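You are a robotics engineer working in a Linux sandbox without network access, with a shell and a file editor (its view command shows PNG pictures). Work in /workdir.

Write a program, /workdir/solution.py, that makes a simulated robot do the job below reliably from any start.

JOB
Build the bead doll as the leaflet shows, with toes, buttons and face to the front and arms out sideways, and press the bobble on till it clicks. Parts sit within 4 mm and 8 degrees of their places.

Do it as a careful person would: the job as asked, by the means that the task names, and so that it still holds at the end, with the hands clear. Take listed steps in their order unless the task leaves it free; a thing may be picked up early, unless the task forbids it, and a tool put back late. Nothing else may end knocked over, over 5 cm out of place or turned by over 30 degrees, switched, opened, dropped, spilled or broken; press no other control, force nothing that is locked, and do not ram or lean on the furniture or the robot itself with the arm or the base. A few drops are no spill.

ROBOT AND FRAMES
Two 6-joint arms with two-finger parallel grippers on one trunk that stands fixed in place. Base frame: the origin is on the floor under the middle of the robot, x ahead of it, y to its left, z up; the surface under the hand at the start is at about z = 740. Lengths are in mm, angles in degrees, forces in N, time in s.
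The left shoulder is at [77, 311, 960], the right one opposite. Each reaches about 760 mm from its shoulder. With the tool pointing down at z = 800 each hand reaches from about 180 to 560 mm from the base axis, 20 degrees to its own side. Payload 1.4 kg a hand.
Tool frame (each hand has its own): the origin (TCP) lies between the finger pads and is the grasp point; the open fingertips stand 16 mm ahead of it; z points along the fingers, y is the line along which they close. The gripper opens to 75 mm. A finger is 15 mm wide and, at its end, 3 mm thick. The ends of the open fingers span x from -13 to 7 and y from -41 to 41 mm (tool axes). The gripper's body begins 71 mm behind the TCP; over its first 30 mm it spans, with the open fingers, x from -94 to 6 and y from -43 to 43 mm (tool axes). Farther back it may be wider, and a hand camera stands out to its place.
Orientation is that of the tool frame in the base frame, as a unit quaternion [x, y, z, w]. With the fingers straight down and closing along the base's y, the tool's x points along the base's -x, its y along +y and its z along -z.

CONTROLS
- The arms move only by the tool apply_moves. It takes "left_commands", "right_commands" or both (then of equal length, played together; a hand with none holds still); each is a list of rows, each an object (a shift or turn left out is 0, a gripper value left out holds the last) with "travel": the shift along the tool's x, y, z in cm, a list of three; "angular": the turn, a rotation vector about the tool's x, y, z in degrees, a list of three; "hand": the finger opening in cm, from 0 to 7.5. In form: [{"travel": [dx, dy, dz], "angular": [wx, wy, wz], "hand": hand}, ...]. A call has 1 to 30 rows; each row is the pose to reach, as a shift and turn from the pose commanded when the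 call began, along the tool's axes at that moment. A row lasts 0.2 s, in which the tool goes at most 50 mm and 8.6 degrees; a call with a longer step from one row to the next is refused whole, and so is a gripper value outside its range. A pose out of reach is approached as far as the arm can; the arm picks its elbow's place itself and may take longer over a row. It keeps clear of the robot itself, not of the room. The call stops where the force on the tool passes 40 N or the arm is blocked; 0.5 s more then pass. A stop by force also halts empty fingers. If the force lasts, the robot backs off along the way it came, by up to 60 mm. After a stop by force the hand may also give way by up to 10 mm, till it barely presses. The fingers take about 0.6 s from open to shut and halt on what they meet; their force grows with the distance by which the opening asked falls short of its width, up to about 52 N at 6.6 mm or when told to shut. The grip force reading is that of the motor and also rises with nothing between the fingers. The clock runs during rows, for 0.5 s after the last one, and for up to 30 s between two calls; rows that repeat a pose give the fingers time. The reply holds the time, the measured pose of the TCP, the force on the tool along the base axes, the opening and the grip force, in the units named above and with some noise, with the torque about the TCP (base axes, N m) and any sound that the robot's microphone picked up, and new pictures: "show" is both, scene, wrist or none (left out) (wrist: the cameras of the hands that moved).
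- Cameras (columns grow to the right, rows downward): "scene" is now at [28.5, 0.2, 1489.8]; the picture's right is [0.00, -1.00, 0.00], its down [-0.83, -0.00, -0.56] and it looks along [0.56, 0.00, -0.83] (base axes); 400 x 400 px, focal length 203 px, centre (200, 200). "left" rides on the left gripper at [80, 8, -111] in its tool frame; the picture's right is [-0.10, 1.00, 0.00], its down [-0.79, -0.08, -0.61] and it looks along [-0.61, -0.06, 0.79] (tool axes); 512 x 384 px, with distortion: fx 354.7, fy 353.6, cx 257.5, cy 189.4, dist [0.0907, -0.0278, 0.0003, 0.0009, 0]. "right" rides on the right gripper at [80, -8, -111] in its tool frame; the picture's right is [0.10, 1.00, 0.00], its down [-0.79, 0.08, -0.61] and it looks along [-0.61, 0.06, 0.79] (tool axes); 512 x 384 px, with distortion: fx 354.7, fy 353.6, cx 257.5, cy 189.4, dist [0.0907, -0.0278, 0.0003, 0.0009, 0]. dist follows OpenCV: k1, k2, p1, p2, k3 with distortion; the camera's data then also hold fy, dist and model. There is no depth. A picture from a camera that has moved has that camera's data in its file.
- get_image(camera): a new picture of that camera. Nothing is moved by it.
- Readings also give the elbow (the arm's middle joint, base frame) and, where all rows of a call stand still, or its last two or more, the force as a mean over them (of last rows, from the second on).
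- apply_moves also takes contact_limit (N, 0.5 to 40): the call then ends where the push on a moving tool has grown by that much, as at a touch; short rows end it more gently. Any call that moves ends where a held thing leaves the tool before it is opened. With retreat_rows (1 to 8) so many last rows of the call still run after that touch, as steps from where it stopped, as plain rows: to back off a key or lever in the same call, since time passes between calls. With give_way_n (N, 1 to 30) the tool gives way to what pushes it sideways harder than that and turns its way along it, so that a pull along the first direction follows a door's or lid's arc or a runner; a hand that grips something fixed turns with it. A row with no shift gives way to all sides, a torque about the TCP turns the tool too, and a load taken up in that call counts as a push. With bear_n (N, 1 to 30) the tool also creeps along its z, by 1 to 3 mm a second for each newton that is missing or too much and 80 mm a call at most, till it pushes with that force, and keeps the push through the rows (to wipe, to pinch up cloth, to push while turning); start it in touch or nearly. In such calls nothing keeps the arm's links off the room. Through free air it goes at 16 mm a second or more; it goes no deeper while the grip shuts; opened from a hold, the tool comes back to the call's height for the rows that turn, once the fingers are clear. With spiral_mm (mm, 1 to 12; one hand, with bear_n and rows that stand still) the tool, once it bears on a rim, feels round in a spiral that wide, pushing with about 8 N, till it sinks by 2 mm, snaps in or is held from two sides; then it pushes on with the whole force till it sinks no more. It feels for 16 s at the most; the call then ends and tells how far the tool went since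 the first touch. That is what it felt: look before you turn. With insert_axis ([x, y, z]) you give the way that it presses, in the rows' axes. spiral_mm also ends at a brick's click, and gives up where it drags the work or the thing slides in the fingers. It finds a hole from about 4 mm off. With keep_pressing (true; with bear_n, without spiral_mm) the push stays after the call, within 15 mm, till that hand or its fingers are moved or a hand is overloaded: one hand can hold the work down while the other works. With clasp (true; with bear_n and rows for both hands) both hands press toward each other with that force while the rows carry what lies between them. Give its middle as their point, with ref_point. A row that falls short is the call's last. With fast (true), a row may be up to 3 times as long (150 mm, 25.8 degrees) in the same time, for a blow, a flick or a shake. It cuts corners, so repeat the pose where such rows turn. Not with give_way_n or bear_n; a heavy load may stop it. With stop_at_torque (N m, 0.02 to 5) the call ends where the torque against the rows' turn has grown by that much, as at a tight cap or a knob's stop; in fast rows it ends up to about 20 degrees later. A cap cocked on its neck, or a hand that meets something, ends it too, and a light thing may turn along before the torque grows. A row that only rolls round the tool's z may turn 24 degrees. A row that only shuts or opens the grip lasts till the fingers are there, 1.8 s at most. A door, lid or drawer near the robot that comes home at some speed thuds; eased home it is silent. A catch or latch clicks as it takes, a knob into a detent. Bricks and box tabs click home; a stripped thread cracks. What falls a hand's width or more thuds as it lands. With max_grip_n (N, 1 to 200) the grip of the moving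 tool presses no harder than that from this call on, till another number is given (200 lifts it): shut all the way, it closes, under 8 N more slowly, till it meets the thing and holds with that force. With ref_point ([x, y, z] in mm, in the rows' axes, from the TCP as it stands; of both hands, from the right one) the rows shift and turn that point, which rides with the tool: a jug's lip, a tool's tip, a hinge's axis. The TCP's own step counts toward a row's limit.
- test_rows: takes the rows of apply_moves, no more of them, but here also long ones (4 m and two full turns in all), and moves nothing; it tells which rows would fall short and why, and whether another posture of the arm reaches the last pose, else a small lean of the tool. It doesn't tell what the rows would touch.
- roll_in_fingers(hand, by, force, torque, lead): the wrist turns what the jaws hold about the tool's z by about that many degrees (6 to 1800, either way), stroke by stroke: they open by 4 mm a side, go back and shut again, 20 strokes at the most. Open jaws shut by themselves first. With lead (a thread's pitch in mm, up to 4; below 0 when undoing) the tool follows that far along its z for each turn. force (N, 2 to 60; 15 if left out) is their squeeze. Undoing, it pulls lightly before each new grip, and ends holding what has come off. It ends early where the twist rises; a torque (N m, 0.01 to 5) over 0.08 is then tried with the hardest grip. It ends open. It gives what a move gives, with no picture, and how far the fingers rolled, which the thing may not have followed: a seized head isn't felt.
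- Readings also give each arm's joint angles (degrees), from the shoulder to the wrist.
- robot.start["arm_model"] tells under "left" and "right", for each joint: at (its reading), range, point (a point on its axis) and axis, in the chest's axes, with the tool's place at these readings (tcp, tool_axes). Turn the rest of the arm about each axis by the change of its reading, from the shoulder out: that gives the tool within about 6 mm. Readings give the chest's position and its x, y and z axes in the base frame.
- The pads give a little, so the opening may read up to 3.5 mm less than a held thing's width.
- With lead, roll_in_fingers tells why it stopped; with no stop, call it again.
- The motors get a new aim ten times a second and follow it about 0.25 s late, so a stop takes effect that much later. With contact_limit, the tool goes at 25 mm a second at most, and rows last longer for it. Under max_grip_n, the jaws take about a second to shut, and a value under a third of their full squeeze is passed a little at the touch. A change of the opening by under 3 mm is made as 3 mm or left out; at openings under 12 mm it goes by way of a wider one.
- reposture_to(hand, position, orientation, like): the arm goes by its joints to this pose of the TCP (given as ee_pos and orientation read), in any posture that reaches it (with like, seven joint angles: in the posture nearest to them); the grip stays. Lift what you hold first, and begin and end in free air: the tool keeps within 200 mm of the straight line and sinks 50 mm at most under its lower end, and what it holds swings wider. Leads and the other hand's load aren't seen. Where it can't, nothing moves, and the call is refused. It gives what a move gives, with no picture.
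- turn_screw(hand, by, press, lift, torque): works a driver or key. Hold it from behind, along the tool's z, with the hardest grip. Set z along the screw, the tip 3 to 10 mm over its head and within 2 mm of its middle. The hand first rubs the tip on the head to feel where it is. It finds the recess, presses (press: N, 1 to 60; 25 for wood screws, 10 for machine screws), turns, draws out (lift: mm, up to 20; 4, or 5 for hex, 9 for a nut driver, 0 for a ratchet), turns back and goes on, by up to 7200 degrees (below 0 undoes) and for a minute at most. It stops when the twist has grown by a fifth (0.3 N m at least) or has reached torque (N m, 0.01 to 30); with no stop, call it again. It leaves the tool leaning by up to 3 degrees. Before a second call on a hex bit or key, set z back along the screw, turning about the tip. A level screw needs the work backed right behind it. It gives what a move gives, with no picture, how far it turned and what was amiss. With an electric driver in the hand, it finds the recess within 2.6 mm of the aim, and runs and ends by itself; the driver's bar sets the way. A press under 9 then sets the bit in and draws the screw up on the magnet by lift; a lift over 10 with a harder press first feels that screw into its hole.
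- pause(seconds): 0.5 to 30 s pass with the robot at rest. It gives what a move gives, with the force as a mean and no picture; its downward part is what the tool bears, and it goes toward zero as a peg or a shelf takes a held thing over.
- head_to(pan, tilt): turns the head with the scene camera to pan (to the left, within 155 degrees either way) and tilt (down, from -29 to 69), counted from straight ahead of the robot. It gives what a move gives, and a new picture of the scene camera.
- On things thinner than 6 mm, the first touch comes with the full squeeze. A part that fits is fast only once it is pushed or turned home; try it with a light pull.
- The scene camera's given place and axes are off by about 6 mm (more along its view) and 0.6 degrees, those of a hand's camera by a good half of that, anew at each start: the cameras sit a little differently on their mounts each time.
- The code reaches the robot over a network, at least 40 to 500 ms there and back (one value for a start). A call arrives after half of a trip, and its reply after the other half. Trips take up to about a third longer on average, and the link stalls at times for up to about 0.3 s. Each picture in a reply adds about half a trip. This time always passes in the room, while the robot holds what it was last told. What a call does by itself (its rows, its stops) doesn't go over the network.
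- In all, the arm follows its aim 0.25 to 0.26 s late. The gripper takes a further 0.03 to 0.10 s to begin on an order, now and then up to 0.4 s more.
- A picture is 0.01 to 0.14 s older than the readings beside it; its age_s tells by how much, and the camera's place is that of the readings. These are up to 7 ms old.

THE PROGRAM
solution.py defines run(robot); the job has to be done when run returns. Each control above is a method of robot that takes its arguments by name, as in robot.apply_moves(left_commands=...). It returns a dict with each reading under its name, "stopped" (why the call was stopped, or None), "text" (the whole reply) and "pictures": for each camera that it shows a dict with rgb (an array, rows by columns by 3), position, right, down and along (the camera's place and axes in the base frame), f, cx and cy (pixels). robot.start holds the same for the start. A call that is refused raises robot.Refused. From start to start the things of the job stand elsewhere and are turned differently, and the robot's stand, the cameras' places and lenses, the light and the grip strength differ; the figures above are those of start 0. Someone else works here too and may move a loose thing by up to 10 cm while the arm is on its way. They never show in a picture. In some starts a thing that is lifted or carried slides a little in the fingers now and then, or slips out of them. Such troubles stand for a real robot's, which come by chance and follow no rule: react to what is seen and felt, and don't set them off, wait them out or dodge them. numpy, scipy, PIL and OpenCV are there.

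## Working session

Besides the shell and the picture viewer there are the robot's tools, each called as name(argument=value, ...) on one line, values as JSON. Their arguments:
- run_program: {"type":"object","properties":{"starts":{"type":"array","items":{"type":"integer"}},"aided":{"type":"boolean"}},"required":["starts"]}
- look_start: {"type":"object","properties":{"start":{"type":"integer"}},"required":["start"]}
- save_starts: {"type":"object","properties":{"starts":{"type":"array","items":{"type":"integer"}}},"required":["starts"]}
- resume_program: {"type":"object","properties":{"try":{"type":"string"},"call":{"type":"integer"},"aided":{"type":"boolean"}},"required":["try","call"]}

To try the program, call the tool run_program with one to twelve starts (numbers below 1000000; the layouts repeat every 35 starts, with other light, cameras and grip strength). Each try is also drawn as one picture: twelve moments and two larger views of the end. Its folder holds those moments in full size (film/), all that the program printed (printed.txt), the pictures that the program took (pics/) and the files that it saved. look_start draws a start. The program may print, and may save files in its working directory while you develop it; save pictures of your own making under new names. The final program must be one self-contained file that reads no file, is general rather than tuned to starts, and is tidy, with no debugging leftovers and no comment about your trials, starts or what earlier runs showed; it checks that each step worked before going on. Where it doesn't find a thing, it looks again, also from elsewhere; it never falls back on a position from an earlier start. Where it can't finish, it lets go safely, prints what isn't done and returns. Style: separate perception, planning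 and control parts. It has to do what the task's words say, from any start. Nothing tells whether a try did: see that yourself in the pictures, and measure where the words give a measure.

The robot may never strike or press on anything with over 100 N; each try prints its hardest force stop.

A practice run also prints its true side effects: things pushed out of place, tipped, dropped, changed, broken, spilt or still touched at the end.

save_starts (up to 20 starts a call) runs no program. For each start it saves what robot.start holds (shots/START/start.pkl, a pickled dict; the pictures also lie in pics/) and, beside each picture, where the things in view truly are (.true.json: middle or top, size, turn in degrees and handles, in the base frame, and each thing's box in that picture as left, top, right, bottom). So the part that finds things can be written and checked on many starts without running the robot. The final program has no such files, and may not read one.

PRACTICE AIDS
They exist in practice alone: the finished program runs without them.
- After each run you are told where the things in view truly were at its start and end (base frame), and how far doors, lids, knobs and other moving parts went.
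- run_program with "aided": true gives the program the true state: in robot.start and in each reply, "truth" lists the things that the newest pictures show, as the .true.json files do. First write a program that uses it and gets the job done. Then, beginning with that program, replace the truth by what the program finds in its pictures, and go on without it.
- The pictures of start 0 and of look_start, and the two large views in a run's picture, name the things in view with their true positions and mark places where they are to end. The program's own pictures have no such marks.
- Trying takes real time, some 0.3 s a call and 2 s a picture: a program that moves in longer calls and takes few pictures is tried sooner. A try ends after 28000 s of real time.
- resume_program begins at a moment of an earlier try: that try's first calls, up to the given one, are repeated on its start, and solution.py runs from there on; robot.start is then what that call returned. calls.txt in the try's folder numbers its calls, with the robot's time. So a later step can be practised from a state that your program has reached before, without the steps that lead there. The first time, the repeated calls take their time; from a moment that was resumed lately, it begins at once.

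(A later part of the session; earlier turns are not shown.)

```bash
cd /workdir; cat src/control.py src/planning.py
```

```text
from shapes import *
# ---- begin
# ======================================================================================
# Control: moving an arm with soft, sticky joints. Poses here are as the motors read them.
# ======================================================================================
class Trouble(Exception):
    """A step did not go as planned; the caller may look again and retry."""


class Arm:
    # How far the command must lead a joint before it follows, going up and going down, and more for each N m of load.
    DRAG = np.array([[0.52, 0.43, 0.35, 0.5, 0.85, 0.8], [0.52, 0.66, 0.7, 0.6, 0.85, 0.8]])
    LOAD_DRAG = np.array([0.0, 0.105, 0.1, 0.5, 0.55, 0.0])
    # Scatter of the smallest step that each joint can make.
    SCATTER = np.array([0.08, 0.16, 0.2, 0.14, 0.1, 0.1])
    SUBSETS = [np.flatnonzero(pick) for pick in np.ndindex(*[2] * 6) if any(pick)]

    def __init__(self, robot, side):
        self.robot, self.side = robot, side
        self.chain = Chain(robot.start, side)
        self.drag, self.boost = self.DRAG.copy(), np.zeros((2, 6))
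        self.read(robot.start)
        self.resynchronise()

    def read(self, reply):
        """Take the joint angles from a reply, refined by the tool's pose, which is read more finely."""
        q = np.array(reply[self.side + "_joint angles"])[Chain.JOINTS]
        tool, slope = self.chain.pose(q), self.chain.jacobian(q)
        axes = Rotation.from_quat(reply[self.side + "_orientation"]).as_matrix()
        miss = np.r_[reply[self.side + "_ee_pos"] - tool[:3, 3], rotation_vector(axes @ tool[:3, :3].T), np.zeros(6)]
        noise = np.repeat([0.1, 0.12, 0.05, 0.05], 3)
        self.q = q + np.linalg.lstsq(np.vstack([slope, np.eye(6)]) / noise[:, None], miss / noise, rcond=None)[0]
        self.opening, self.reply = reply[self.side + "_width"], reply

    def rows(self, postures):
        steps = step_between(self.aim_pose, self.chain.pose(np.array(postures)))
        return [{"travel": list(step[:3] / 10), "angular": list(step[3:])} for step in steps]

    def spaced(self, postures, stride=40.0, twist=7.5):
        """The way through these postures, filled in so that no row is too long."""
        filled = []
        for a, b in zip(postures, postures[1:]):
            count = 1
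            while True:
                way = np.linspace(a, b, count + 1)
                tools = self.chain.pose(way)
                steps = step_between(tools[:-1], tools[1:])
                excess = max(np.linalg.norm(steps[:, :3], axis=1).max() / stride,
                             np.linalg.norm(steps[:, 3:], axis=1).max() / twist, np.abs(b - a).max() / count / 10)
                if excess <= 1:
                    break
                count = max(count + 1, int(count * excess))
            filled.extend(way[1:])
        return filled

    def send(self, postures, opening=None, **options):
        """Command these postures one after the other, and return the sounds that were heard."""
        postures = self.spaced([self.aim, *np.clip(postures, self.chain.low + 0.3, self.chain.high - 0.3)], 48, 8.3)
        heard = ""
        for first in range(0, len(postures), 30):
            batch = postures[first:first + 30]
            rows = self.rows(batch)
            if opening is not None:
                rows = [dict(row, hand=float(np.clip(opening, 0, OPEN)) / 10) for row in rows]
            reply = self.robot.apply_moves(**{self.side + "_commands": rows}, **options)
            self.read(reply)
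            self.aim, self.aim_pose = batch[-1], self.chain.pose(batch[-1])
            heard += " ".join(str(value) for key, value in reply.items() if "sound" in key)
            if reply["stopped"] or "out of reach" in reply["text"]:
                self.resynchronise()
                raise Trouble(f"the {self.side} arm was stopped: {reply['stopped'] or 'out of reach'}")
        return heard

    def resynchronise(self):
        """At the start and after a stop the commanded pose is unknown: command the pose that is read."""
        position, orientation, joints = (self.reply[f"{self.side}_{key}"]
                                         for key in ("ee_pos", "orientation", "joint angles"))
        self.aim = self.q.copy()
        self.aim_pose = pose(position, Rotation.from_quat(orientation).as_matrix())
        try:
            self.read(self.robot.reposture_to(hand=self.side, position=position, orientation=orientation, like=joints))
        except self.robot.Refused:
            pass

    def slack(self, q):
        """The command under which the joints stay at q."""
        return q + (self.drag[0] - self.drag[1]) / 2

    def lead(self, q, motion):
        """The commands under which the joints pass q with that motion."""
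        drag = self.drag + self.boost + self.LOAD_DRAG * np.abs(self.chain.load(q))[:, None]
        share = np.clip(np.abs(motion) / 0.03, 0, 1)
        return self.slack(q) * (1 - share) + share * (q + np.where(motion > 0, drag[:, 0], -drag[:, 1]))

    def follow(self, way, stride=40.0, opening=None, **options):
        """Go through the postures, leading each joint by its friction, and relax at the end."""
        way = np.array([self.q, *self.spaced([self.q, *way], stride, min(7.5, stride / 2))])
        way = np.insert(way, -1, (way[-2] + 2 * way[-1]) / 3, axis=0)
        rows, self.boost = self.lead(way[1:], np.diff(way, axis=0)), np.zeros((2, 6))
        return self.send([*rows, self.slack(way[-1])], opening, **options)

    def twitch(self, change):
        """Move some joints a little, and learn from how far they went. One that sticks is led farther next time."""
        before, boost = self.q, self.boost
        heard = self.follow([before + change], stride=3.0)
        for joint in np.flatnonzero(np.abs(change) > 0.05):
            way, wanted = (int(change[joint] < 0), joint), abs(change[joint])
            short = wanted - (self.q - before)[joint] * np.sign(change[joint])
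            if short > wanted - 0.12:
                self.boost[way] = min(boost[way] + min(wanted, 0.35), 1.0)
            else:
                self.drag[way] += 0.25 * np.clip(short + boost[way], -0.4, 0.4)
        self.drag = np.clip(self.drag, self.DRAG - 0.5, self.DRAG + 0.7)
        return heard

    def miss(self, goal, point):
        """Shift and turn that bring a point that rides with the tool to its place at the goal posture."""
        tool, target = self.chain.pose(self.q), self.chain.pose(goal)
        return np.r_[apply(target, point[None])[0] - apply(tool, point[None])[0],
                     rotation_vector(target[:3, :3] @ tool[:3, :3].T)]

    def step(self, goal, point, across, upward, angle):
        """One twitch towards the goal, with no more joints than are worth their scatter."""
        scale = 1 / np.array([across, across, upward, angle, angle, angle])
        miss = scale * self.miss(goal, point)
        slope = scale[:, None] * self.chain.jacobian((self.q + goal) / 2, apply(self.chain.pose((self.q + goal) / 2), point[None])[0])
        best, change = np.inf, np.zeros(6)
        for joints in self.SUBSETS:
            steps = np.linalg.lstsq(slope[:, joints], miss, rcond=None)[0]
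            left = miss - slope[:, joints] @ steps
            cost = left @ left + ((slope[:, joints] * self.SCATTER[joints]) ** 2).sum()
            if cost < best:
                best, change = cost, np.zeros(6)
                change[joints] = steps
        return self.twitch(change)

    def settle(self, goal, point, across, upward, angle, tries=12):
        """Twitch until the point is at its place within the tolerances; return the miss as a share of them."""
        for attempt in range(tries + 1):
            miss = self.miss(goal, point)
            worst = max(np.hypot(*miss[:2]) / across, abs(miss[2]) / upward, np.linalg.norm(miss[3:]) / angle)
            if worst < 1 + 0.04 * attempt or attempt == tries:
                return worst
            self.step(goal, point, across, upward, angle)

    def set_fingers(self, opening, force=None):
        options = {} if force is None else {"max_grip_n": force}
        return self.send([self.aim] * 3, opening, **options)

    def picture(self):
        self.send([self.aim], show="wrist")
        return self.reply["pictures"][self.side]
from world import *
from scipy.spatial import cKDTree
from scipy.spatial.distance import cdist
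# ---- begin
# ======================================================================================
# Planning, part 1: free space and ways through it. The robot is a set of balls (x, y, z, radius).
# ======================================================================================
def balls(points, radius):
    points = np.reshape(points, (-1, 3))
    return np.c_[points, np.full(len(points), radius)]


def thinned(points, spacing):
    return points[np.unique(np.round(points / spacing), axis=0, return_index=True)[1]]


@lru_cache(None)
def finger_balls():
    tip, root = finger_shape(0)[2:]
    return np.vstack([balls(thinned(tip.skin(2.5), 1.8), 0.8), balls(thinned(root.skin(4.5), 4.5), 1.6)])


def hand_balls(side, opening, fine=True):
    camera, half = np.array(CAMERA_BOX[side]), opening / 2
    body = [balls([(-44, 0, z) for z in range(-110, -200, -22)], 36), balls(camera, 22),
            balls(np.linspace((-10, 0, -122), camera, 5), 16)]
    if not fine:
        return np.vstack([*body, *[balls([(x, sign * (half + y), z) for sign in (-1, 1)], radius) for x, y, z, radius in
                                   ((-5, 2, 2, 17), (-18, 8, -28, 30), (-15, 12, -68, 32), (-70, 12, -70, 34))]])
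    finger = finger_balls() + [0, half, 0, 0]
    palm = [(x, y, -77) for x in np.linspace(-88, 0, 9) for y in np.linspace(-half - 19, half + 19, 9)]
    return np.vstack([finger, finger * [1, -1, 1, 1], balls(palm, 13), *body])


def link_balls(arm, q):
    """Balls along the arm, from the foot of its shoulder to the wrist."""
    _, points, axes = arm.chain.forward(q + arm.bend(q))
    foot, shoulder, elbow, knuckle = np.moveaxis(points[..., :4, :], -2, 0)
    wrist, swing = apply(arm.chain.pose(q + arm.bend(q)), np.array([[-44, 0, -166.3]]))[..., 0, :], axes[..., 4, :]
    centres = [foot - 50 * Z, foot, *np.linspace(shoulder, elbow, 7), *np.linspace(elbow, knuckle, 7)[1:],
               (knuckle + wrist) / 2 + 45 * swing, wrist + 60 * swing, wrist]
    return apply(arm.base(), np.stack(centres, -2)), np.array([62] * 3 + [46] * 6 + [42] * 6 + [38] * 3)


class Space:
    """What one arm has to keep clear of: the parts, the furniture, and the robot itself."""

    AROUND = turn(Z, np.arange(0.0, 360.0, 10.0))[:, :2, 0]

    def __init__(self, world, side, without=(), other_posture=None):
        self.side, self.arm = side, world.arms[side]
        standing = [body for body in world.bodies if body.holder != side and body not in without]
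        self.tree = cKDTree(np.vstack([np.zeros(3), *[apply(world.pose_of(body), skin_points(body.kind))
                                                      for body in standing]]))
        corners = [world.pose_of(body)[:2, 3] for body in world.bodies] + [(60, 300), (60, -300), (420, 0)]
        self.extent = (np.array(corners) @ self.AROUND.T).max(0)
        other = world.arms[opposite(side)]
        q = other.q if other_posture is None else other_posture
        hand, (links, radii) = hand_balls(opposite(side), other.opening, False), link_balls(other, q)
        self.other = np.vstack([apply(other.tool(q), hand[:, :3]), links]), np.r_[hand[:, 3], radii]

    def room_gaps(self, points, radii):
        """Clearance to what is not modelled: the leaflet leans back behind the parts, and the robot's stand is near."""
        x, y, z = np.moveaxis(points, -1, 0)
        outside = (points[..., :2] @ self.AROUND.T - self.extent).max(-1)
        leaflet = np.maximum(0.84 * (75 + 0.65 * (z - TABLE) - outside), z - 1040)
        stand = np.minimum(np.maximum(x - 150, z - 880), np.maximum(x - 50, np.abs(y) - 130))
        return (np.minimum(leaflet, stand) - radii).min(-1)

    def gaps(self, q, opening, load=None, reach=16.0):
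        """For each posture: the clearance of the arm and its load to the parts, up to reach, and to the table."""
        tools = self.arm.tool(q)
        fine, coarse = hand_balls(self.side, opening), hand_balls(self.side, opening, False)
        if load is not None:
            fine = np.vstack([fine, balls(apply(load.place, thinned(skin_points(load.kind), 4.0)), 1.5)])
        links, link_radii = link_balls(self.arm, q)
        hand = apply(tools, coarse[:, :3])
        body, radii = np.concatenate([hand, links[:, 8:]], 1), np.r_[coarse[:, 3], link_radii[8:]]
        gaps = np.minimum(self.room_gaps(body, radii), self.between(body, radii, *self.other) - 12)
        own = np.linalg.norm(hand[:, :, None] - links[:, None, :8], axis=-1) - coarse[:, 3, None] - link_radii[:8]
        gaps = np.minimum(np.minimum(gaps, own.min((1, 2)) - 4), reach)
        points, table = apply(tools, fine[:, :3]), np.zeros(len(q))
        for group, sizes in ((points[:, fine[:, 3] < 5], fine[fine[:, 3] < 5, 3]),
                             (points[:, fine[:, 3] >= 5], fine[fine[:, 3] >= 5, 3] + 4), (links[:, 8:], link_radii[8:] + 5)):
            live = gaps > 0
            distance = self.tree.query(group[live], distance_upper_bound=reach + sizes.max())[0]
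            gaps[live] = np.minimum(gaps[live], (distance - sizes).min(1, initial=reach))
        low = np.minimum((points[..., 2] - (fine[:, 3] + 6) * (fine[:, 3] > 5)).min(1), (links[..., 2] - link_radii).min(1))
        return gaps, low - TABLE

    @staticmethod
    def between(points, radii, others, other_radii):
        distance = cdist(points.reshape(-1, 3), others).reshape(len(points), -1, len(others))
        return (distance - radii[:, None] - other_radii).min((1, 2))

    def route(self, start, goal, opening, load=None, narrow=0.0):
        """Postures that lead from one to another through free air, or None. The clearance has to grow with the
        distance from both ends, once that is more than narrow."""
        def gaps(q):
            return np.minimum(*self.gaps(np.array(q), opening, load, 25.0))

        def length(a, b):
            return np.linalg.norm((a - b) * [7, 8, 6, 4, 3, 1.5], axis=-1)

        ends, end_gaps = np.array([start, goal]), gaps([start, goal])

        def free(a, b):
            way = np.linspace(a, b, int(length(a, b) / 14) + 2)
            needed = np.minimum(20, (end_gaps - 2 + 0.05 * np.maximum(length(way[:, None], ends) - narrow, 0)).min(1))
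            return all((gaps(way[k::4]) >= needed[k::4]).all() for k in range(min(4, len(way))))

        if free(start, goal):
            return [goal]
        chance, tools, known = np.random.default_rng(0), self.arm.tool(ends), {}
        backs = unit(np.cross(Z, tools[:, :3, 1]))
        nodes, room = self.arm.posture(np.vstack([shifted(tools, Z * up + backs * back) for up in (0, 45, 90, 135, 180)
                                                  for back in (0, 60) if up or back]))
        nodes = np.vstack([ends, nodes[room > 2][gaps(nodes[room > 2]) > 20]])
        for spread in (0.0, 0.6, 1.2):
            if spread:
                mixed = (start + chance.uniform(-0.1, 1.1, (80, 1)) * (goal - start)
                         + spread * (chance.normal(size=(80, 6)) * [12, 12, 12, 15, 12, 12] + [0, -14, -14, 5, 0, 0]))
                mixed = mixed[self.arm.chain.room(mixed) > 3]
                nodes = np.vstack([nodes, mixed[gaps(mixed) > 20]])
            lengths, budget = length(nodes[:, None], nodes), len(known) + 90
            totals = lengths[0, 2:, None] + 0.8 * lengths[2:, 2:] + lengths[1, 2:]
            for a, b in np.array(np.unravel_index(totals.ravel().argsort(), totals.shape)).T + 2:
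                edges = [(0, a), (1, b), (a, b)][:2 + (a != b)]
                if all(known.get(edge, True) for edge in edges) and len(known) < budget:
                    for edge in edges:
                        known[edge] = edge in known or free(*nodes[list(edge)])
                        if not known[edge]:
                            break
                    else:
                        return [nodes[a], nodes[b], goal][int(a == b):]


def viewpoints(world, side, targets, across=None, facing=None, near=190.0):
    """Postures from which a hand's camera sees some points well, the best first. The line of sight is to be
    at right angles to across, or opposite to facing, if these are given."""
    arm, space, middle = world.arms[side], Space(world, side), targets.mean(0)
    grid = np.meshgrid(np.arange(0, 360, 15.0), [-30, -15, 0, 15, 30, 45, 60], [22.0, 33.0], [-18.0, 0.0, 18.0],
                       near + np.array([0, 35, 70, 110, 160]))
    heading, pitch, ahead, aside, distance = (values.ravel() for values in grid)
    axes = tool_axes(heading, pitch)
    sight = (axes @ turn(Y, -ahead) @ turn(X, aside))[:, :, 2]
    cameras = middle - distance[:, None] * sight
    q, room = arm.posture(pose(cameras - axes @ arm.mount()[:3, 3], axes))
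    cost = (distance / 100 + np.abs(aside) / 60 + ((sight[:, 2] + 0.5) / 0.35) ** 2 + np.clip(12 - room, 0, 12) / 12
            + np.linalg.norm(q - arm.q, axis=1) / 400)
    if across is not None:
        cost += 3 * (unit(sight[:, :2]) @ unit(across[:2])) ** 2
    if facing is not None:
        cost += 3 * (1 + unit(sight[:, :2]) @ unit(facing[:2]))
    usable = np.flatnonzero((room > 4) & ((ahead < 30) | (aside == 0)))
    usable = usable[np.argsort(cost[usable])][:400]
    other = world.arms[opposite(side)]
    screens = [(other.tool(), finger_shape(round(other.opening)) + palm_shape(round(other.opening)))]
    screens += [(body.place, bulk(body.kind)) for body in world.bodies
                if not body.holder and 45 < np.linalg.norm(body.place[:3, 3] - middle) < 130]
    found = []
    for batch in np.array_split(usable, len(usable) // 40 + 1):
        for k in batch[np.minimum(*space.gaps(q[batch], OPEN)) > 14] if len(batch) else ():
            offsets = targets - cameras[k]
            hit = cast([(shifted(place, -cameras[k]), solids) for place, solids in screens], unit(offsets))[0]
            found.append((cost[k] + 5 * np.mean(hit < np.linalg.norm(offsets, axis=1) - 3), k))
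        if len(found) > 25:
            break
    return [q[k] for _, k in sorted(found)]


# ======================================================================================
# Planning, part 2: grips, and the fewest moves that bring a part to where it belongs
# ======================================================================================
PAD = np.array([0.0, 0.0, 10.5])
AZIMUTHS = np.arange(0.0, 360.0, 10.0)

# A way to grip: the point between the pads, the width there, the height under which the fingertips may not go,
# how far the fingers may close off the part's x (or y), a lean of the axis that is gripped round, and a cost.
Hold = namedtuple("Hold", "centre width floor off_x off_y lean cost", defaults=(0, 180, -1, 0, 0))
HOLDS = {
    "shoe": [Hold((0, 0, 8), 20.4, 0, 20), Hold((0, -9.7, 6), 39.8, 0, -1, 0, cost=1.5)],
    "stocking": [Hold((0, 0, 24), 18)],
    "skirt": [Hold((0, 0, 100), 5.8), Hold((0, 0, 125), 5.8, cost=0.4)],
    "flounce": [Hold((0, 0, 4), 49.7)],
    "sash": [Hold((0, 0, 4), 28.4)],
    "bodice": [Hold((0, 0, 25), 30.8, 0, -1, 50)],
    "arm": [Hold((0, 0, 7.4), 19.2, -9, -1, 40), Hold((18, 0, -15.6), 8.4, -99, lean=-9.3, cost=1.5)],
    "ruff": [Hold((0, 0, 4), 41)],
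    "head": [Hold((0, 0, 15.8), 38)],
    "wig": [Hold((0, 0, 13), 45.8, 0, 20), Hold((0, 0, 22), 44.4, 16, cost=2.0)],
    "hat": [Hold((0, 0, 10), 29.6, 3)],
    "bobble": [Hold((0, 0, 8.5), 19.4)],
}


class Grips:
    """Poses of the tool in a part's frame, by column (a hold and a pitch) and azimuth."""

    def __init__(self, kind, pitches):
        tools, self.widths, costs = [], [], []
        tree = cKDTree(skin_points(kind))
        for hold in HOLDS[kind]:
            off_x = np.abs(AZIMUTHS % 180 - 90)
            allowed = (off_x <= hold.off_x) | (90 - off_x <= hold.off_y)
            hand = hand_balls("left", hold.width + 9)
            for pitch in pitches:
                tool = pose(hold.centre, turn(Y, hold.lean) @ tool_axes(AZIMUTHS, pitch)) @ pose(-PAD)
                lowest = apply(tool[0], np.array([(x, 0, FINGER[0][0]) for x in FINGER[0][1:3]]))[:, 2].min()
                tool = shifted(tool, Z * max(0, hold.floor + 1.8 - lowest) * (-45 < pitch < 75))
                gaps = (tree.query(apply(tool, hand[:, :3]), distance_upper_bound=45)[0] - hand[:, 3]).min(1)
                tools.append(tool)
                self.widths.append(hold.width)
                costs.append(np.where(allowed & (gaps > 1.0), hold.cost + ((pitch - 25) / 55) ** 2 * (len(pitches) < 20), np.inf))
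        self.tools, self.costs = np.array(tools), np.array(costs)


@lru_cache(None)
def grips(kind, fallen):
    return Grips(kind, np.arange(-180.0, 180.0, 10.0) if fallen else np.arange(-30.0, 71.0, 10.0))


class Stop:
    """A pose in which a part can be let go. It is reached straight down from rise, and may drop the last bit."""

    def __init__(self, place, rise=25.0, cost=0.0, drop=0.0, peg=None):
        self.place, self.rise, self.cost, self.drop, self.peg = place, rise, cost, drop, peg


Move = namedtuple("Move", "cost side grip width stop place drop")


class Journey:
    """The search for the cheapest sequence of moves of a part, by either hand, by way of stops on the table."""

    LEG = 6.0

    def __init__(self, world, body, start, goals, parking):
        self.world, self.body, self.round = world, body, not KINDS[body.kind].period
        self.spaces = [Space(world, side, [body], parking[opposite(side)]) for side in SIDES]
        table = grips(body.kind, bool(tilt_of(world.pose_of(body) if start else np.eye(4)) > 25 or body.fallen))
        self.tools, self.widths, self.grip_costs = table.tools, np.array(table.widths), table.costs
        if body.holder:
            self.tools = np.vstack([self.tools, (upright((0, 0, 0), AZIMUTHS) @ inverse(body.place))[None]])
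            self.widths = np.r_[self.widths, world.arms[body.holder].opening + 1.5]
            self.grip_costs = np.vstack([self.grip_costs, np.where((AZIMUTHS == 0) | self.round, 0, np.inf)])
        self.start, self.goals = start, goals
        self.stops, self.costs, self.drops, self.checked = [], {}, {}, {}
        self.add([start] * bool(start) + goals)

    def add(self, stops):
        """Cost of each grip of each hand at these stops, as far as reach goes."""
        for stop in stops:
            tools = stop.place @ self.tools
            costs = np.full((2, *self.grip_costs.shape), np.inf)
            likely = np.isfinite(self.grip_costs) & (tools[..., 2, 2] < -0.25) & (np.abs(tools[..., 2, 1]) < 0.45)
            for k, space in enumerate(self.spaces):
                room = space.arm.posture(np.array([shifted(tools[likely], Z * h) for h in (0, stop.rise + 8)]))[1].min(0)
                costs[k][likely] = np.where(room > 4, self.grip_costs[likely] / 2 + 8 / np.maximum(room, 1), np.inf)
            self.stops.append(stop)
            self.costs[stop], self.drops[stop] = costs, np.zeros(costs.shape)
            self.checked[stop] = ~np.isfinite(costs)

    def check(self, stop, side, column):
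        """Add the cost of tight room, for all azimuths of one column."""
        space, picked = self.spaces[side], (side, column, ~self.checked[stop][side, column])
        tools = (stop.place @ self.tools[column])[picked[2]]
        heights = np.r_[np.arange(0, stop.drop + 1, 12.0), stop.drop + min(stop.rise, 20)]
        q = space.arm.posture(np.vstack([shifted(tools, Z * height) for height in heights]))[0]
        gaps, table = (values.reshape(len(heights), -1) for values in space.gaps(q, self.widths[column] + 4, reach=10.0))
        gaps = np.minimum.accumulate(np.where(table > 0.6, gaps, 0)[::-1])[::-1][:-1]
        extra = np.where(gaps > 0.7, 4 / np.maximum(gaps, 0.1) + heights[:-1, None] / 25, np.inf)
        self.costs[stop][picked] += extra.min(0)
        self.drops[stop][picked] = heights[extra.argmin(0)]
        self.checked[stop][side, column] = True

    def cheapest(self):
        """The best way by the costs known so far, as (stop, index of the grip) for each taking and leaving."""
        full = np.array([self.costs[stop] for stop in self.stops])
        costs = (full.min(-1, keepdims=True) if self.round else full).reshape(len(self.stops), -1)
        own = np.array([stop.cost for stop in self.stops])
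        remaining, onward = np.where([stop in self.goals for stop in self.stops], own, np.inf), {}
        for _ in range(5 if len(self.stops) > len(self.goals) + 1 else 0):
            arriving = costs + remaining[:, None]
            leaving = costs + arriving.min(0) + self.LEG + own[:, None]
            for k in np.flatnonzero(leaving.min(1) < remaining - 1e-6):
                if self.stops[k] not in (self.start, *self.goals):
                    remaining[k], onward[k] = leaving[k].min(), leaving[k].argmin()
        arriving = costs + remaining[:, None]
        shape = (*full.shape[1:3], 1 if self.round else len(AZIMUTHS))
        if self.start:
            grip = (costs[0] + arriving.min(0)).argmin()
            total, visits = costs[0, grip] + arriving[:, grip].min(), [(0, grip)]
        else:
            grip = np.ravel_multi_index((SIDES.index(self.body.holder), shape[1] - 1, 0), shape)
            total, visits = arriving[:, grip].min(), []
        while np.isfinite(total):
            k = arriving[:, grip].argmin()
            visits.append((k, grip))
            if k not in onward:
                break
            grip = onward[k]
            visits.append((k, grip))
        indices = [(self.stops[k], *np.unravel_index(grip, shape)) for k, grip in visits]
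        return total, [(stop, (side, column, self.costs[stop][side, column].argmin() if self.round else azimuth))
                       for stop, side, column, azimuth in indices]

    def solve(self):
        """The first move of the best way, or None."""
        while True:
            total, visits = self.cheapest()
            if not np.isfinite(total):
                return None
            unchecked = [(stop, index) for stop, index in visits if not self.checked[stop][index]]
            for stop, index in unchecked:
                if not self.checked[stop][index]:
                    self.check(stop, *index[:2])
            if not unchecked:
                break
        (_, taken), (stop, left) = visits[0], visits[bool(self.start)]
        grip = self.tools[taken[1:]] if self.start else inverse(self.body.place)
        place = stop.place @ self.tools[left[1:]] @ inverse(grip)
        return Move(total, SIDES[left[0]], grip, self.widths[left[1]], stop, place, self.drops[stop][left])
```

```bash
cd /workdir; cat src/doll.py src/hands.py
```

```text
from planning import *
# ---- begin
# ======================================================================================
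# Planning, part 3: where the parts belong, and where they may be put down on the way
# ======================================================================================
# The leaflet's steps: the part, the part whose peg it goes on, its place there, and the height of the peg's tip.
Step = namedtuple("Step", "kind support sideways height tip")
STEPS = [Step("shoe", "plinth", 15, 16.0, 85), Step("stocking", "plinth", 15, 31.0, 85),
         Step("skirt", "plinth", 0, 66.7, 85), Step("flounce", "skirt", 0, 40.2, 175),
         Step("sash", "skirt", 0, 55.2, 175), Step("bodice", "skirt", 0, 64.2, 175),
         Step("arm", "bodice", 27, 19.8, 34.1), Step("ruff", "skirt", 0, 100.0, 175),
         Step("head", "skirt", 0, 107.5, 175), Step("wig", "skirt", 0, 110.0, 175),
         Step("hat", "skirt", 0, 143.5, 175), Step("bobble", "skirt", 0, 162.0, 175)]
HOVER = 22.0


class Doll:
    def __init__(self, world):
        self.world = world
        self.plinth = world.of_kind("plinth")[0]
        if self.plinth.place[0, 1] < 0:
            world.spin(self.plinth, 180.0, 2.0)
        self.plinth.mounted = True
        self.table_top = ConvexHull([body.place[:2, 3] for body in world.bodies]).equations

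    @property
    def parts(self):
        return [self.plinth] + [body for body in self.world.bodies if body.mounted and body is not self.plinth]

    def seats(self, step):
        """The places for a kind of part, each as a stop."""
        support = self.world.of_kind(step.support)[0]
        to_front = wrap(yaw_of(self.plinth.place) - yaw_of(support.place)) if step.support == "skirt" else 0.0
        signs = (-1, 1) if step.sideways else (0,)
        turns = [180.0 * (step.kind == "arm" and sign < 0) for sign in signs]
        return [Stop(support.place @ upright((sign * step.sideways, 0, step.height), to_front + angle),
                     step.tip - step.height + HOVER, drop=0 if KINDS[step.kind].period or step.kind == "bobble" else 60,
                     peg=(support, step.tip - step.height)) for sign, angle in zip(signs, turns)]

    def misfit(self, body, seat):
        """How far a part is from a seat: sideways, upwards, in tilt and in yaw."""
        offset = inverse(seat.place) @ self.world.pose_of(body)
        period = KINDS[body.kind].period
        yaw = (yaw_of(offset) + body.front + period / 2) % period - period / 2 if period else 0.0
        return np.hypot(*offset[:2, 3]), offset[2, 3], tilt_of(offset), yaw

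    def goals(self, step, body):
        """The seats that no other part has taken, for each way round that the part may sit."""
        taken = [other.place[:3, 3] for other in self.world.of_kind(step.kind) if other.mounted and other is not body]
        turns = (0.0, 180.0) if KINDS[step.kind].period == 180 else (0.0,)
        return [Stop(seat.place @ upright((0, 0, 0), angle - body.front), seat.rise, drop=seat.drop, peg=seat.peg)
                for seat in self.seats(step) if all(np.linalg.norm(seat.place[:3, 3] - at) > 10 for at in taken)
                for angle in turns]

    def departure(self, body):
        """A part's present pose as a stop, with the height it must be lifted to come off a peg."""
        place = self.world.pose_of(body)
        pegs = [(self.plinth, (-15, 15), 85), *[(rest, (-26, 26), 65) for rest in self.world.of_kind("rest")],
                *[(skirt, (0,), 175) for skirt in self.world.of_kind("skirt")],
                *[(bodice, (-27, 27), 34.1) for bodice in self.world.of_kind("bodice")]]
        if body.kind == "skirt":
            pegs = [(self.plinth, (0,), 85)]
        for support, sideways, tip in pegs:
            x, y, z = (inverse(self.world.pose_of(support)) @ place)[:3, 3]
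            if support is not body and 5 < z < tip and np.hypot(np.abs(x - np.array(sideways)).min(), y) < 5:
                return Stop(place, tip - z + HOVER, peg=(support, tip - z))
        return Stop(place, 35.0)

    def way_out(self, body, grip):
        """The direction in which open fingers leave a part, and after how far they are clear of it."""
        place = self.world.pose_of(body)
        tool = place @ grip
        if body.kind == "skirt" and tilt_of(place) < 25:
            return unit(np.cross(Z, tool[:3, 1])), 25.0
        tips = apply(tool, np.array([(x, 0, FINGER[0][0]) for x in FINGER[0][1:3]]))
        return Z, max(0.0, apply(place, skin_points(body.kind))[:, 2].max() - tips[:, 2].min())

    def grasped(self, body, side, centre):
        """The fingers have closed on a part, and have pushed that point of it to their middle."""
        self.world.loosen([body], spread_of(0.4, 0.3, 0.6, 3.0), self.world.pose_of(body) @ pose(centre))
        self.world.transfer(body, side)
        self.world.loosen([body], np.diag([0, 3.0, 0, 1.0, 0, 0]) ** 2, self.world.arms[side].tool() @ pose(PAD))
        self.world.constrain(lambda place: apply(place, centre[None])[0, 1:2], [body], [0.3])
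        body.mounted = False

    def carried(self, body, slip):
        """A held part may have slid between the pads."""
        spread = np.diag([1.0, 0.1, 1.0, 0.3, 1.5, 0.5]) ** 2 * slip ** 2
        self.world.loosen([body], spread, self.world.arms[body.holder].tool() @ pose(PAD))

    def released(self, body, support, relative):
        """A part has been let go, and has sunk to its place on a peg or on the table."""
        world = self.world
        world.transfer(body, None)
        body.fallen = bool(tilt_of(body.place) > 25)
        body.mounted = bool(support and support.mounted)
        if support:
            world.loosen(self.parts if body.mounted else [support], spread_of(0.8, 0.02, 0.02, 0.3))
        if body.mounted and support is not self.plinth:
            world.loosen(self.parts[:0] + [part for part in self.parts if part.kind not in ("plinth", "shoe", "stocking")],
                         spread_of(0.3, 0.1, 0.5, 0.5), world.of_kind("skirt")[0].place)
        world.loosen([body], spread_of(2.0, 30.0, 2.0, 2.5))
        if support:
            world.constrain(lambda own, base: step_between(base @ relative, own)[:5], [body, support], [0.5, 0.5, 1.5, 1.2, 1.2])
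        else:
            world.constrain(lambda own: np.r_[own[2, 3] - relative[2, 3], (own[2, :3] - relative[2, :3])[:2] * 57],
                            [body], [0.15, 0.15, 0.15] if not body.fallen else [2, 8, 8])

    def spots(self, body, count=5):
        """Free places on the table, spread over where the hands reach well."""
        grid = np.stack(np.meshgrid(np.arange(230.0, 600.0, 15.0), np.arange(-260.0, 400.0, 15.0)), -1).reshape(-1, 2)
        grid = grid[(grid @ self.table_top[:, :2].T + self.table_top[:, 2]).max(1) < -5]
        others = [apply(other.place, skin_points(other.kind))[:, :2] for other in self.world.bodies
                  if other is not body and not other.holder]
        room = cKDTree(np.vstack(others)).query(grid)[0] - np.linalg.norm(skin_points(body.kind)[:, :2], axis=1).max()
        room = np.minimum(room, np.linalg.norm(grid - self.plinth.place[:2, 3], axis=1) - 100)
        merit, spots = np.where(room > 8, np.minimum(room, 40) - np.abs(grid[:, 0] - 370) / 12, -np.inf), []
        while len(spots) < count and np.isfinite(merit.max()):
            spots.append(grid[merit.argmax()])
            merit[np.linalg.norm(grid - spots[-1], axis=1) < 85] = -np.inf
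        return spots

    def lay_bys(self, body):
        """Stops on the table, and on the free posts of the rest, where a part can be gripped anew."""
        kind, stops = body.kind, []
        ways = [(way, 2.0) for way in attitudes(kind)[1:] if 70 < tilt_of(way) < 110] * bool(body.fallen)
        ways += [(np.eye(4), 0.0)] * (kind != "arm")
        for spot in self.spots(body):
            for way, cost in ways:
                yaws = np.arange(0.0, 360.0, 30.0) if KINDS[kind].period or cost else [0.0]
                stops += [Stop(upright((*spot, TABLE), yaw) @ way, 35.0, cost) for yaw in yaws]
        for rest in self.world.of_kind("rest") * (kind == "arm"):
            for post in (rest.place @ pose((x, 0, POST)) for x in (-26, 26)):
                if all(other is body or np.linalg.norm(other.place[:3, 3] - post[:3, 3]) > 10 for other in self.world.bodies):
                    stops += [Stop(post @ upright((0, 0, 0), yaw), 65 - POST + HOVER, 1.0, peg=(rest, 65 - POST))
                              for yaw in np.arange(0.0, 360.0, 20.0)]
        return stops

    def plan(self, body, goals, parking):
        """The next move of a part towards one of the goals: directly if that is easy, else by way of lay-bys."""
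        journey = Journey(self.world, body, None if body.holder else self.departure(body), goals, parking)
        move = journey.solve()
        if move is None or move.cost > Journey.LEG + 2:
            journey.add(self.lay_bys(body))
            move = journey.solve()
        return move
from doll import *
from scene import *
from control import *
# ---- begin
# ======================================================================================
# Control, part 2: both hands and their cameras, in the room as the filter knows it
# ======================================================================================
# Poses of the tool as x, y, z, heading and pitch: out of the way, and for pictures of the whole table.
PARKING = {"left": (230, 470, 1030, 20, 10), "right": (230, -470, 1030, -20, 10)}
SURVEY = {"left": [(270, 400, 985, -80, -15), (420, 400, 985, -80, 0), (420, 80, 985, -80, 15), (370, 0, 985, -40, 15),
                   (420, 240, 985, 0, 15), (420, 160, 985, 40, 15), (420, 0, 1040, 80, -30), (420, 160, 1040, 100, -30),
                   (320, 240, 1040, 120, -30)],
          "right": [(420, -320, 985, 80, 15), (420, -80, 985, 80, 15), (270, 80, 985, 60, 15), (270, -160, 985, 20, 0),
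                    (370, -160, 985, -20, 15)]}


class Hands:
    def __init__(self, robot):
        self.scene = Scene(robot.start)
        self.world = self.scene.world
        self.arms = {side: Arm(robot, side) for side in SIDES}
        self.parking = {side: self.fixed_posture(side, PARKING[side]) for side in SIDES}

    def fixed_posture(self, side, values):
        return self.arms[side].chain.solve(pose(values[:3], tool_axes(*values[3:])))[0]

    def stance(self):
        return {side: (arm.q, arm.opening) for side, arm in self.arms.items()}

    def sync(self):
        for side, (q, opening) in self.stance().items():
            self.world.move_arm(side, q, opening)

    def tool(self, side):
        self.sync()
        return self.world.arms[side].tool()

    def posture(self, side, tool):
        self.sync()
        q, room = self.world.arms[side].posture(tool[None])
        if room[0] < 1:
            raise Trouble(f"a pose is out of the {side} arm's reach")
        return q[0]

    def look(self, side):
        sighting = self.scene.sighting(side, self.arms[side].picture(), self.stance())
        self.scene.take_in([sighting])
        return sighting

    def first_survey(self):
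        """Pictures of the whole table from well above it, before anything is known of it."""
        shots = []
        for side in SIDES:
            self.arms[side].follow([self.parking[side]], opening=OPEN)
        for side, arm in self.arms.items():
            for values in SURVEY[side]:
                arm.follow([self.fixed_posture(side, values)])
                shots.append((side, arm.picture(), self.stance()))
                self.scene.learn_light(*shots[-1][:2])
            arm.follow([self.parking[side]])
        return [self.scene.sighting(*shot) for shot in shots]

    def travel(self, side, goal):
        """Go to a posture through free air, and say whether a way was found."""
        self.sync()
        arm, load = self.arms[side], self.world.held_by(side)
        space = Space(self.world, side)
        way = space.route(arm.q, goal, arm.opening, load) or space.route(arm.q, goal, arm.opening, load, 200.0)
        if way is not None:
            arm.follow(way, 25.0 if load else 40.0)
            self.sync()
        return way is not None

    def go_to(self, side, tool):
        if not self.travel(side, self.posture(side, tool)):
            raise Trouble(f"there is no free way for the {side} arm")

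    def park(self, side):
        if np.abs(self.arms[side].q - self.parking[side]).max() > 5 and not self.travel(side, self.parking[side]):
            raise Trouble(f"the {side} arm cannot get out of the way")

    def view(self, side, targets, **wishes):
        """Take a picture of some points from the best place that a free hand gets to."""
        self.sync()
        for goal in viewpoints(self.world, side, targets, **wishes)[:4]:
            if self.arms[side].opening < OPEN - 5 and np.abs(self.arms[side].q - self.parking[side]).max() < 5:
                self.arms[side].set_fingers(OPEN)
            if self.travel(side, goal):
                return self.look(side)

    def settle(self, side, tool, point, across, upward, angle):
        """Bring the tool to a pose, judged by a point that rides with it."""
        worst = self.arms[side].settle(self.posture(side, tool), point, across, upward, angle)
        self.sync()
        return worst

    def glide(self, side, tool, point, stride=12.0, across=1.0):
        """Go to a pose in short steps that keep a point on a straight line."""
        arm, start = self.arms[side], self.tool(side)
        ends = apply(np.array([start, tool]), point[None])[:, 0]
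        swing = rotation_vector(tool[:3, :3] @ start[:3, :3].T)
        count = int(max(np.linalg.norm(ends[1] - ends[0]) / stride, np.linalg.norm(swing) / (0.7 * stride))) + 1
        for share in np.arange(1, count + 1) / count:
            middle = ends[0] + share * (ends[1] - ends[0])
            goal = self.posture(side, pose(middle, rotation(share * swing) @ start[:3, :3]) @ pose(-point))
            arm.step(goal, point, across / 2, 2.0, across / 2)
            if arm.settle(goal, point, across, 3.0, 1.2 * across, tries=3) > 1.7:
                raise Trouble(f"the {side} hand is held up")
        self.sync()

    def widest(self, side, tools, width, without=(), most=9.0):
        """The opening round a width that leaves the fingers as much room outside as inside, at all these poses."""
        space, postures = Space(self.world, side, without), np.array([self.posture(side, tool) for tool in tools])
        for margin in np.arange(most, 2.0, -1.0):
            if space.gaps(postures, min(OPEN, width + 2 * margin), reach=10.0)[0].min() > 0.6 * margin:
                break
        return float(np.clip(width + 2 * margin, 12.5, OPEN))
```

```bash
cd /workdir; cat src/job.py w/dev.py
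```

```text
from hands import *
# ---- begin
# ======================================================================================
# The job
# ======================================================================================
class Builder:
    GRIP_FORCE = 30.0

    def __init__(self, robot):
        self.hands = Hands(robot)
        self.scene, self.world, self.arms = self.hands.scene, self.hands.world, self.hands.arms
        self.doll = None

    def survey(self):
        sightings = self.hands.first_survey()
        self.scene.calibrate(sightings)
        self.scene.take_stock(sightings)
        self.hands.sync()
        self.doll = Doll(self.world)

    def note(self, *words):
        pass

    # ---------------------------------------------------------------- taking a part
    def fetch(self, body, move):
        """Close a hand on a part where it stands."""
        hands, side, arm = self.hands, move.side, self.arms[move.side]
        hands.park(opposite(side))
        planned = body.place @ move.grip
        out, clear = self.doll.way_out(body, move.grip)
        hands.go_to(side, shifted(planned, out * (clear + HOVER)))
        arm.set_fingers(hands.widest(side, [planned, shifted(planned, out * clear / 2)], move.width, [body]))
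        for distance in (clear + 4, 0):
            seen = body in hands.look(side).fits
            step = step_between(planned, body.place @ move.grip)
            if not seen or np.linalg.norm(step[:3]) > 9 or np.linalg.norm(step[3:]) > 12:
                raise Trouble(f"the {body.kind} is not as it was")
            hands.glide(side, shifted(body.place @ move.grip, out * distance), PAD, across=1.5)
        hands.settle(side, body.place @ move.grip, PAD, 1.0, 1.0, 1.5)
        hands.look(side)
        hands.settle(side, body.place @ move.grip, PAD, 0.8, 0.8, 1.2)
        self.note("before closing", body)
        arm.set_fingers(0, self.GRIP_FORCE)
        hands.sync()
        if not -5 < arm.opening - move.width < 2.5:
            arm.set_fingers(move.width + 12)
            self.world.loosen([body], spread_of(4, 0.5, 2, 8))
            raise Trouble(f"the fingers did not close round the {body.kind}")
        self.doll.grasped(body, side, apply(move.grip, PAD[None])[0])
        hands.look(side)
        self.note("closed", body)

    def lift(self, body):
        """Take a held part straight up off the table or off its peg."""
        hands, side = self.hands, body.holder
        stop = self.doll.departure(body)
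        hands.glide(side, shifted(hands.tool(side), Z * stop.rise), body.place[:3, 3], across=1.0 if stop.peg else 3.0)
        self.check_load(body)
        self.note("lifted", body)

    def check_load(self, body):
        """See where a carried part now sits in the fingers."""
        self.doll.carried(body, 1.0)
        sighting = self.hands.look(body.holder)
        if body not in sighting.fits:
            self.doll.carried(body, 4.0)
            self.scene.take_in([sighting])

    # ---------------------------------------------------------------- leaving a part
    def deliver(self, body, move):
        hands, side = self.hands, body.holder
        support, tip = move.stop.peg or (None, 0.0)
        relative = inverse(support.place) @ move.place if support else move.place

        def tool_at(height):
            seat = support.place @ relative if support else relative
            return seat @ pose(Z * height) @ inverse(body.place) if support else shifted(seat, Z * height) @ inverse(body.place)

        def hole():
            return body.place[:3, 3]

        hands.go_to(side, tool_at(move.stop.rise))
        self.check_load(body)
        self.note("hover", body)
        if support:
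            hands.glide(side, tool_at(tip + 7), hole(), across=1.5)
            point = apply(support.place @ relative, np.array([[0, 0, tip - 12.0], [0, 0, tip], [0, 0, tip + 12.0]]))
            across = point[1] - self.world.arms[side].camera()[:3, 3]
            watched = hands.view(opposite(side), point, across=across)
            self.note("watched", body, watched is not None)
            hands.settle(side, tool_at(tip + 3), hole(), 1.0, 1.5, 1.2)
            hands.look(side)
            if watched:
                hands.look(opposite(side))
            hands.settle(side, tool_at(tip + 2), hole(), 0.7, 1.5, 1.0)
            self.note("aligned", body)
            hands.glide(side, tool_at(max(tip - 9, 1)), hole(), stride=6.0)
            self.note("entered", body)
            if watched:
                hands.look(opposite(side))
            hands.park(opposite(side))
        try:
            hands.glide(side, tool_at(move.drop + 2.0), hole())
            hands.look(side)
            hands.settle(side, tool_at(move.drop + 1.0), hole(), 1.0, 1.5, 1.2)
        except Trouble:
            self.note("held up", body)
        self.note("lowered", body)
        self.release(body, move, support, relative)

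    def release(self, body, move, support, relative):
        hands, side = self.hands, body.holder
        tool, grip = hands.tool(side), inverse(body.place)
        out, clear = self.doll.way_out(body, grip)
        self.arms[side].set_fingers(hands.widest(side, [tool, shifted(tool, out * clear / 2)], move.width))
        hands.sync()
        self.doll.released(body, support, relative)
        hands.glide(side, shifted(tool, out * (clear + 3)), PAD, across=1.5)
        hands.glide(side, shifted(tool, out * (clear + HOVER)), PAD, stride=25.0, across=3.0)
        self.arms[side].set_fingers(hands.widest(side, [hands.tool(side)], self.arms[side].opening, most=25.0))
        hands.look(side)
        self.note("released", body)

    # ---------------------------------------------------------------- the steps
    def mount(self, step):
        for _ in range(20):
            loose = [body for body in self.world.of_kind(step.kind) if not body.mounted]
            if not loose:
                return
            body = loose[0]
            move = self.doll.plan(body, self.doll.goals(step, body), self.hands.parking)
            self.note("plan", body, move)
            if move is None:
                raise Trouble(f"no way was found to move the {body.kind}")
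            if body.holder:
                self.deliver(body, move)
            else:
                self.fetch(body, move)
                self.lift(body)
import sys; sys.path.insert(0,'/workdir/w'); sys.path.insert(0,'/workdir/src')
import os,pickle,time,traceback,json,resource
from job import *
import hands as H
from tr import true_pose
from zoom import zoom
np.set_printoptions(precision=1,suppress=True,linewidth=220)
class Proxy:
    def __init__(s,robot): s.robot=robot; s.start=robot.start; s.Refused=robot.Refused; s.n=0; s.truth=robot.start.get('truth'); s.pics=0; s.last=robot.start; s.log=open('log.txt','w',buffering=1); s.calls=open('moves.txt','w',buffering=1)
    def __getattr__(s,name):
        def call(**kw):
            s.n+=1
            r=getattr(s.robot,name)(**kw); s.last=r
            if r.get('pictures'): s.pics+=len(r['pictures']); s.truth=r.get('truth') or s.truth
            side='left' if 'left_commands' in kw or kw.get('hand')=='left' else 'right'
            print(s.n,name,side,len(kw.get(side+'_commands',[])),{k:v for k,v in kw.items() if 'commands' not in k},r.get(side+'_ee_pos'),r.get(side+'_force'),r.get(side+'_width'),r.get(side+'_finger_force'),r.get('stopped'),{k:v for k,v in r.items() if k not in s.start},file=s.calls)
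            return r
        return call
R=None
def say(*a): print(f'[{R.n}]',*a,file=R.log)
class P(pickle.Pickler):
    def persistent_id(s,o): return 'robot' if o is R else None
class U(pickle.Unpickler):
    def persistent_load(s,i): return R
def hp(T): return f"h{wrap(bearing(T[:3,1])-90):.0f}p{np.degrees(np.arctan2(-T[2,0],-T[2,2])):.0f}"
def truth_of(kind,near):
    c=[(np.linalg.norm(np.array(t['centre'])-near),i,t) for i,t in enumerate(R.truth or []) if true_pose(t)[0]==kind]
    return min(c)[2] if c else None
class Dev(Builder):
    focus=None
    def note(s,word,body=None,*more):
        W=s.world; s.hands.sync(); out=''
        if body is not None:
            s.focus=body; T=W.pose_of(body); t=truth_of(body.kind,T[:3,3]); out=f"{body.kind} est {T[:3,3]} y{yaw_of(T):.1f} t{tilt_of(T):.1f}{'' if body.faced else ' unfaced'}"
            if t:
                TT=true_pose(t)[1]; out+=f" | true {TT[:3,3] if TT is not None else t['centre']} y{t['yaw']:.0f} t{t['tilt']}"
                if s.doll:
                    p=truth_of('plinth',T[:3,3])
                    if p and word in('hover','aligned','lowered','released','checked'): out+=f" | plinth est {s.doll.plinth.place[:2,3]} y{yaw_of(s.doll.plinth.place):.1f} true {p['centre'][:2]} y{p['yaw']:.0f} t{p['tilt']}"
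            if body.holder: out+=f" | w{s.arms[body.holder].opening:.1f} inhand {body.place[:3,3]}"
        if word=='plan' and more[0]:
            m=more[0]; out+=f" | {m.side} {hp(T@m.grip)}>{hp(m.place@m.grip)} cost {m.cost:.1f} drop {m.drop} to {m.place[:3,3]}"; more=()
        say(word,out,*more)
    def mount(s,step):
        with open(f'state_{R.n}_{step.kind}.pkl','wb') as f: P(f).dump(s)
        say('=====',step.kind,f'cpu {time.process_time():.0f} wall {time.time()-T0:.0f} pics {R.pics} mem {resource.getrusage(0).ru_maxrss//1024}')
        if step.kind==CFG.get('stop'): raise SystemExit
        return super().mount(step)
B=None
old=H.Hands.look
def look(s,side,*a,**k):
    S=old(s,side,*a,**k); b=B.focus
    if b is not None and b.place is not None:
        z=zoom(S,apply(s.world.pose_of(b),middle_of(b.kind)[None])[0],55,330)
        if z is not None:
            cv2.putText(z,f"{R.n} {side[0]} {b.kind} "+(f"{S.fits[b].quality:.2f}" if b in S.fits else 'X'),(3,14),0,.5,(255,255,0)); os.makedirs('z',exist_ok=True); cv2.imwrite(f'z/{R.n:04d}.png',z[...,::-1])
    say('   look',side,' '.join(f"{o.kind[:4]}{S.fits[o].quality:.2f}".replace('0.','.') for o in S.fits),'MISS '+' '.join(o.kind for o in s.world.bodies if o.misses) if any(o.misses for o in s.world.bodies) else '')
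    return S
H.Hands.look=look
def run(robot,cfg):
    global R,B,CFG,T0
    R=Proxy(robot); CFG=cfg; T0=time.time()
    try:
        if cfg.get('state'):
            B=U(open(cfg['state'],'rb')).load(); R.n=int(cfg['state'].split('state_')[1].split('_')[0])
        else:
            say('cpus',os.cpu_count(),len(os.sched_getaffinity(0))); B=Dev(R); B.survey()
        if cfg.get('do'): cfg['do'](B)
        else:
            for step in STEPS: B.mount(step)
    except SystemExit: pass
    except Exception: say(traceback.format_exc()); print(traceback.format_exc()[-300:])
    say(f'END cpu {time.process_time():.0f} wall {time.time()-T0:.0f} pics {R.pics}')
import control
oldt=control.Arm.twitch
TW=open('twitch.txt','w',buffering=1) if 'runs' in os.getcwd() else None
def twitch(s,change,*a,**k):
    q=s.q.copy(); d=s.drag+s.boost+s.LOAD_DRAG*np.abs(s.chain.load(q)); r=oldt(s,change,*a,**k)
    if TW: print(R.n,SIDES.index(s.side),*np.r_[q,change,s.q-q,d.ravel()].round(3),file=TW)
    return r
control.Arm.twitch=twitch
```

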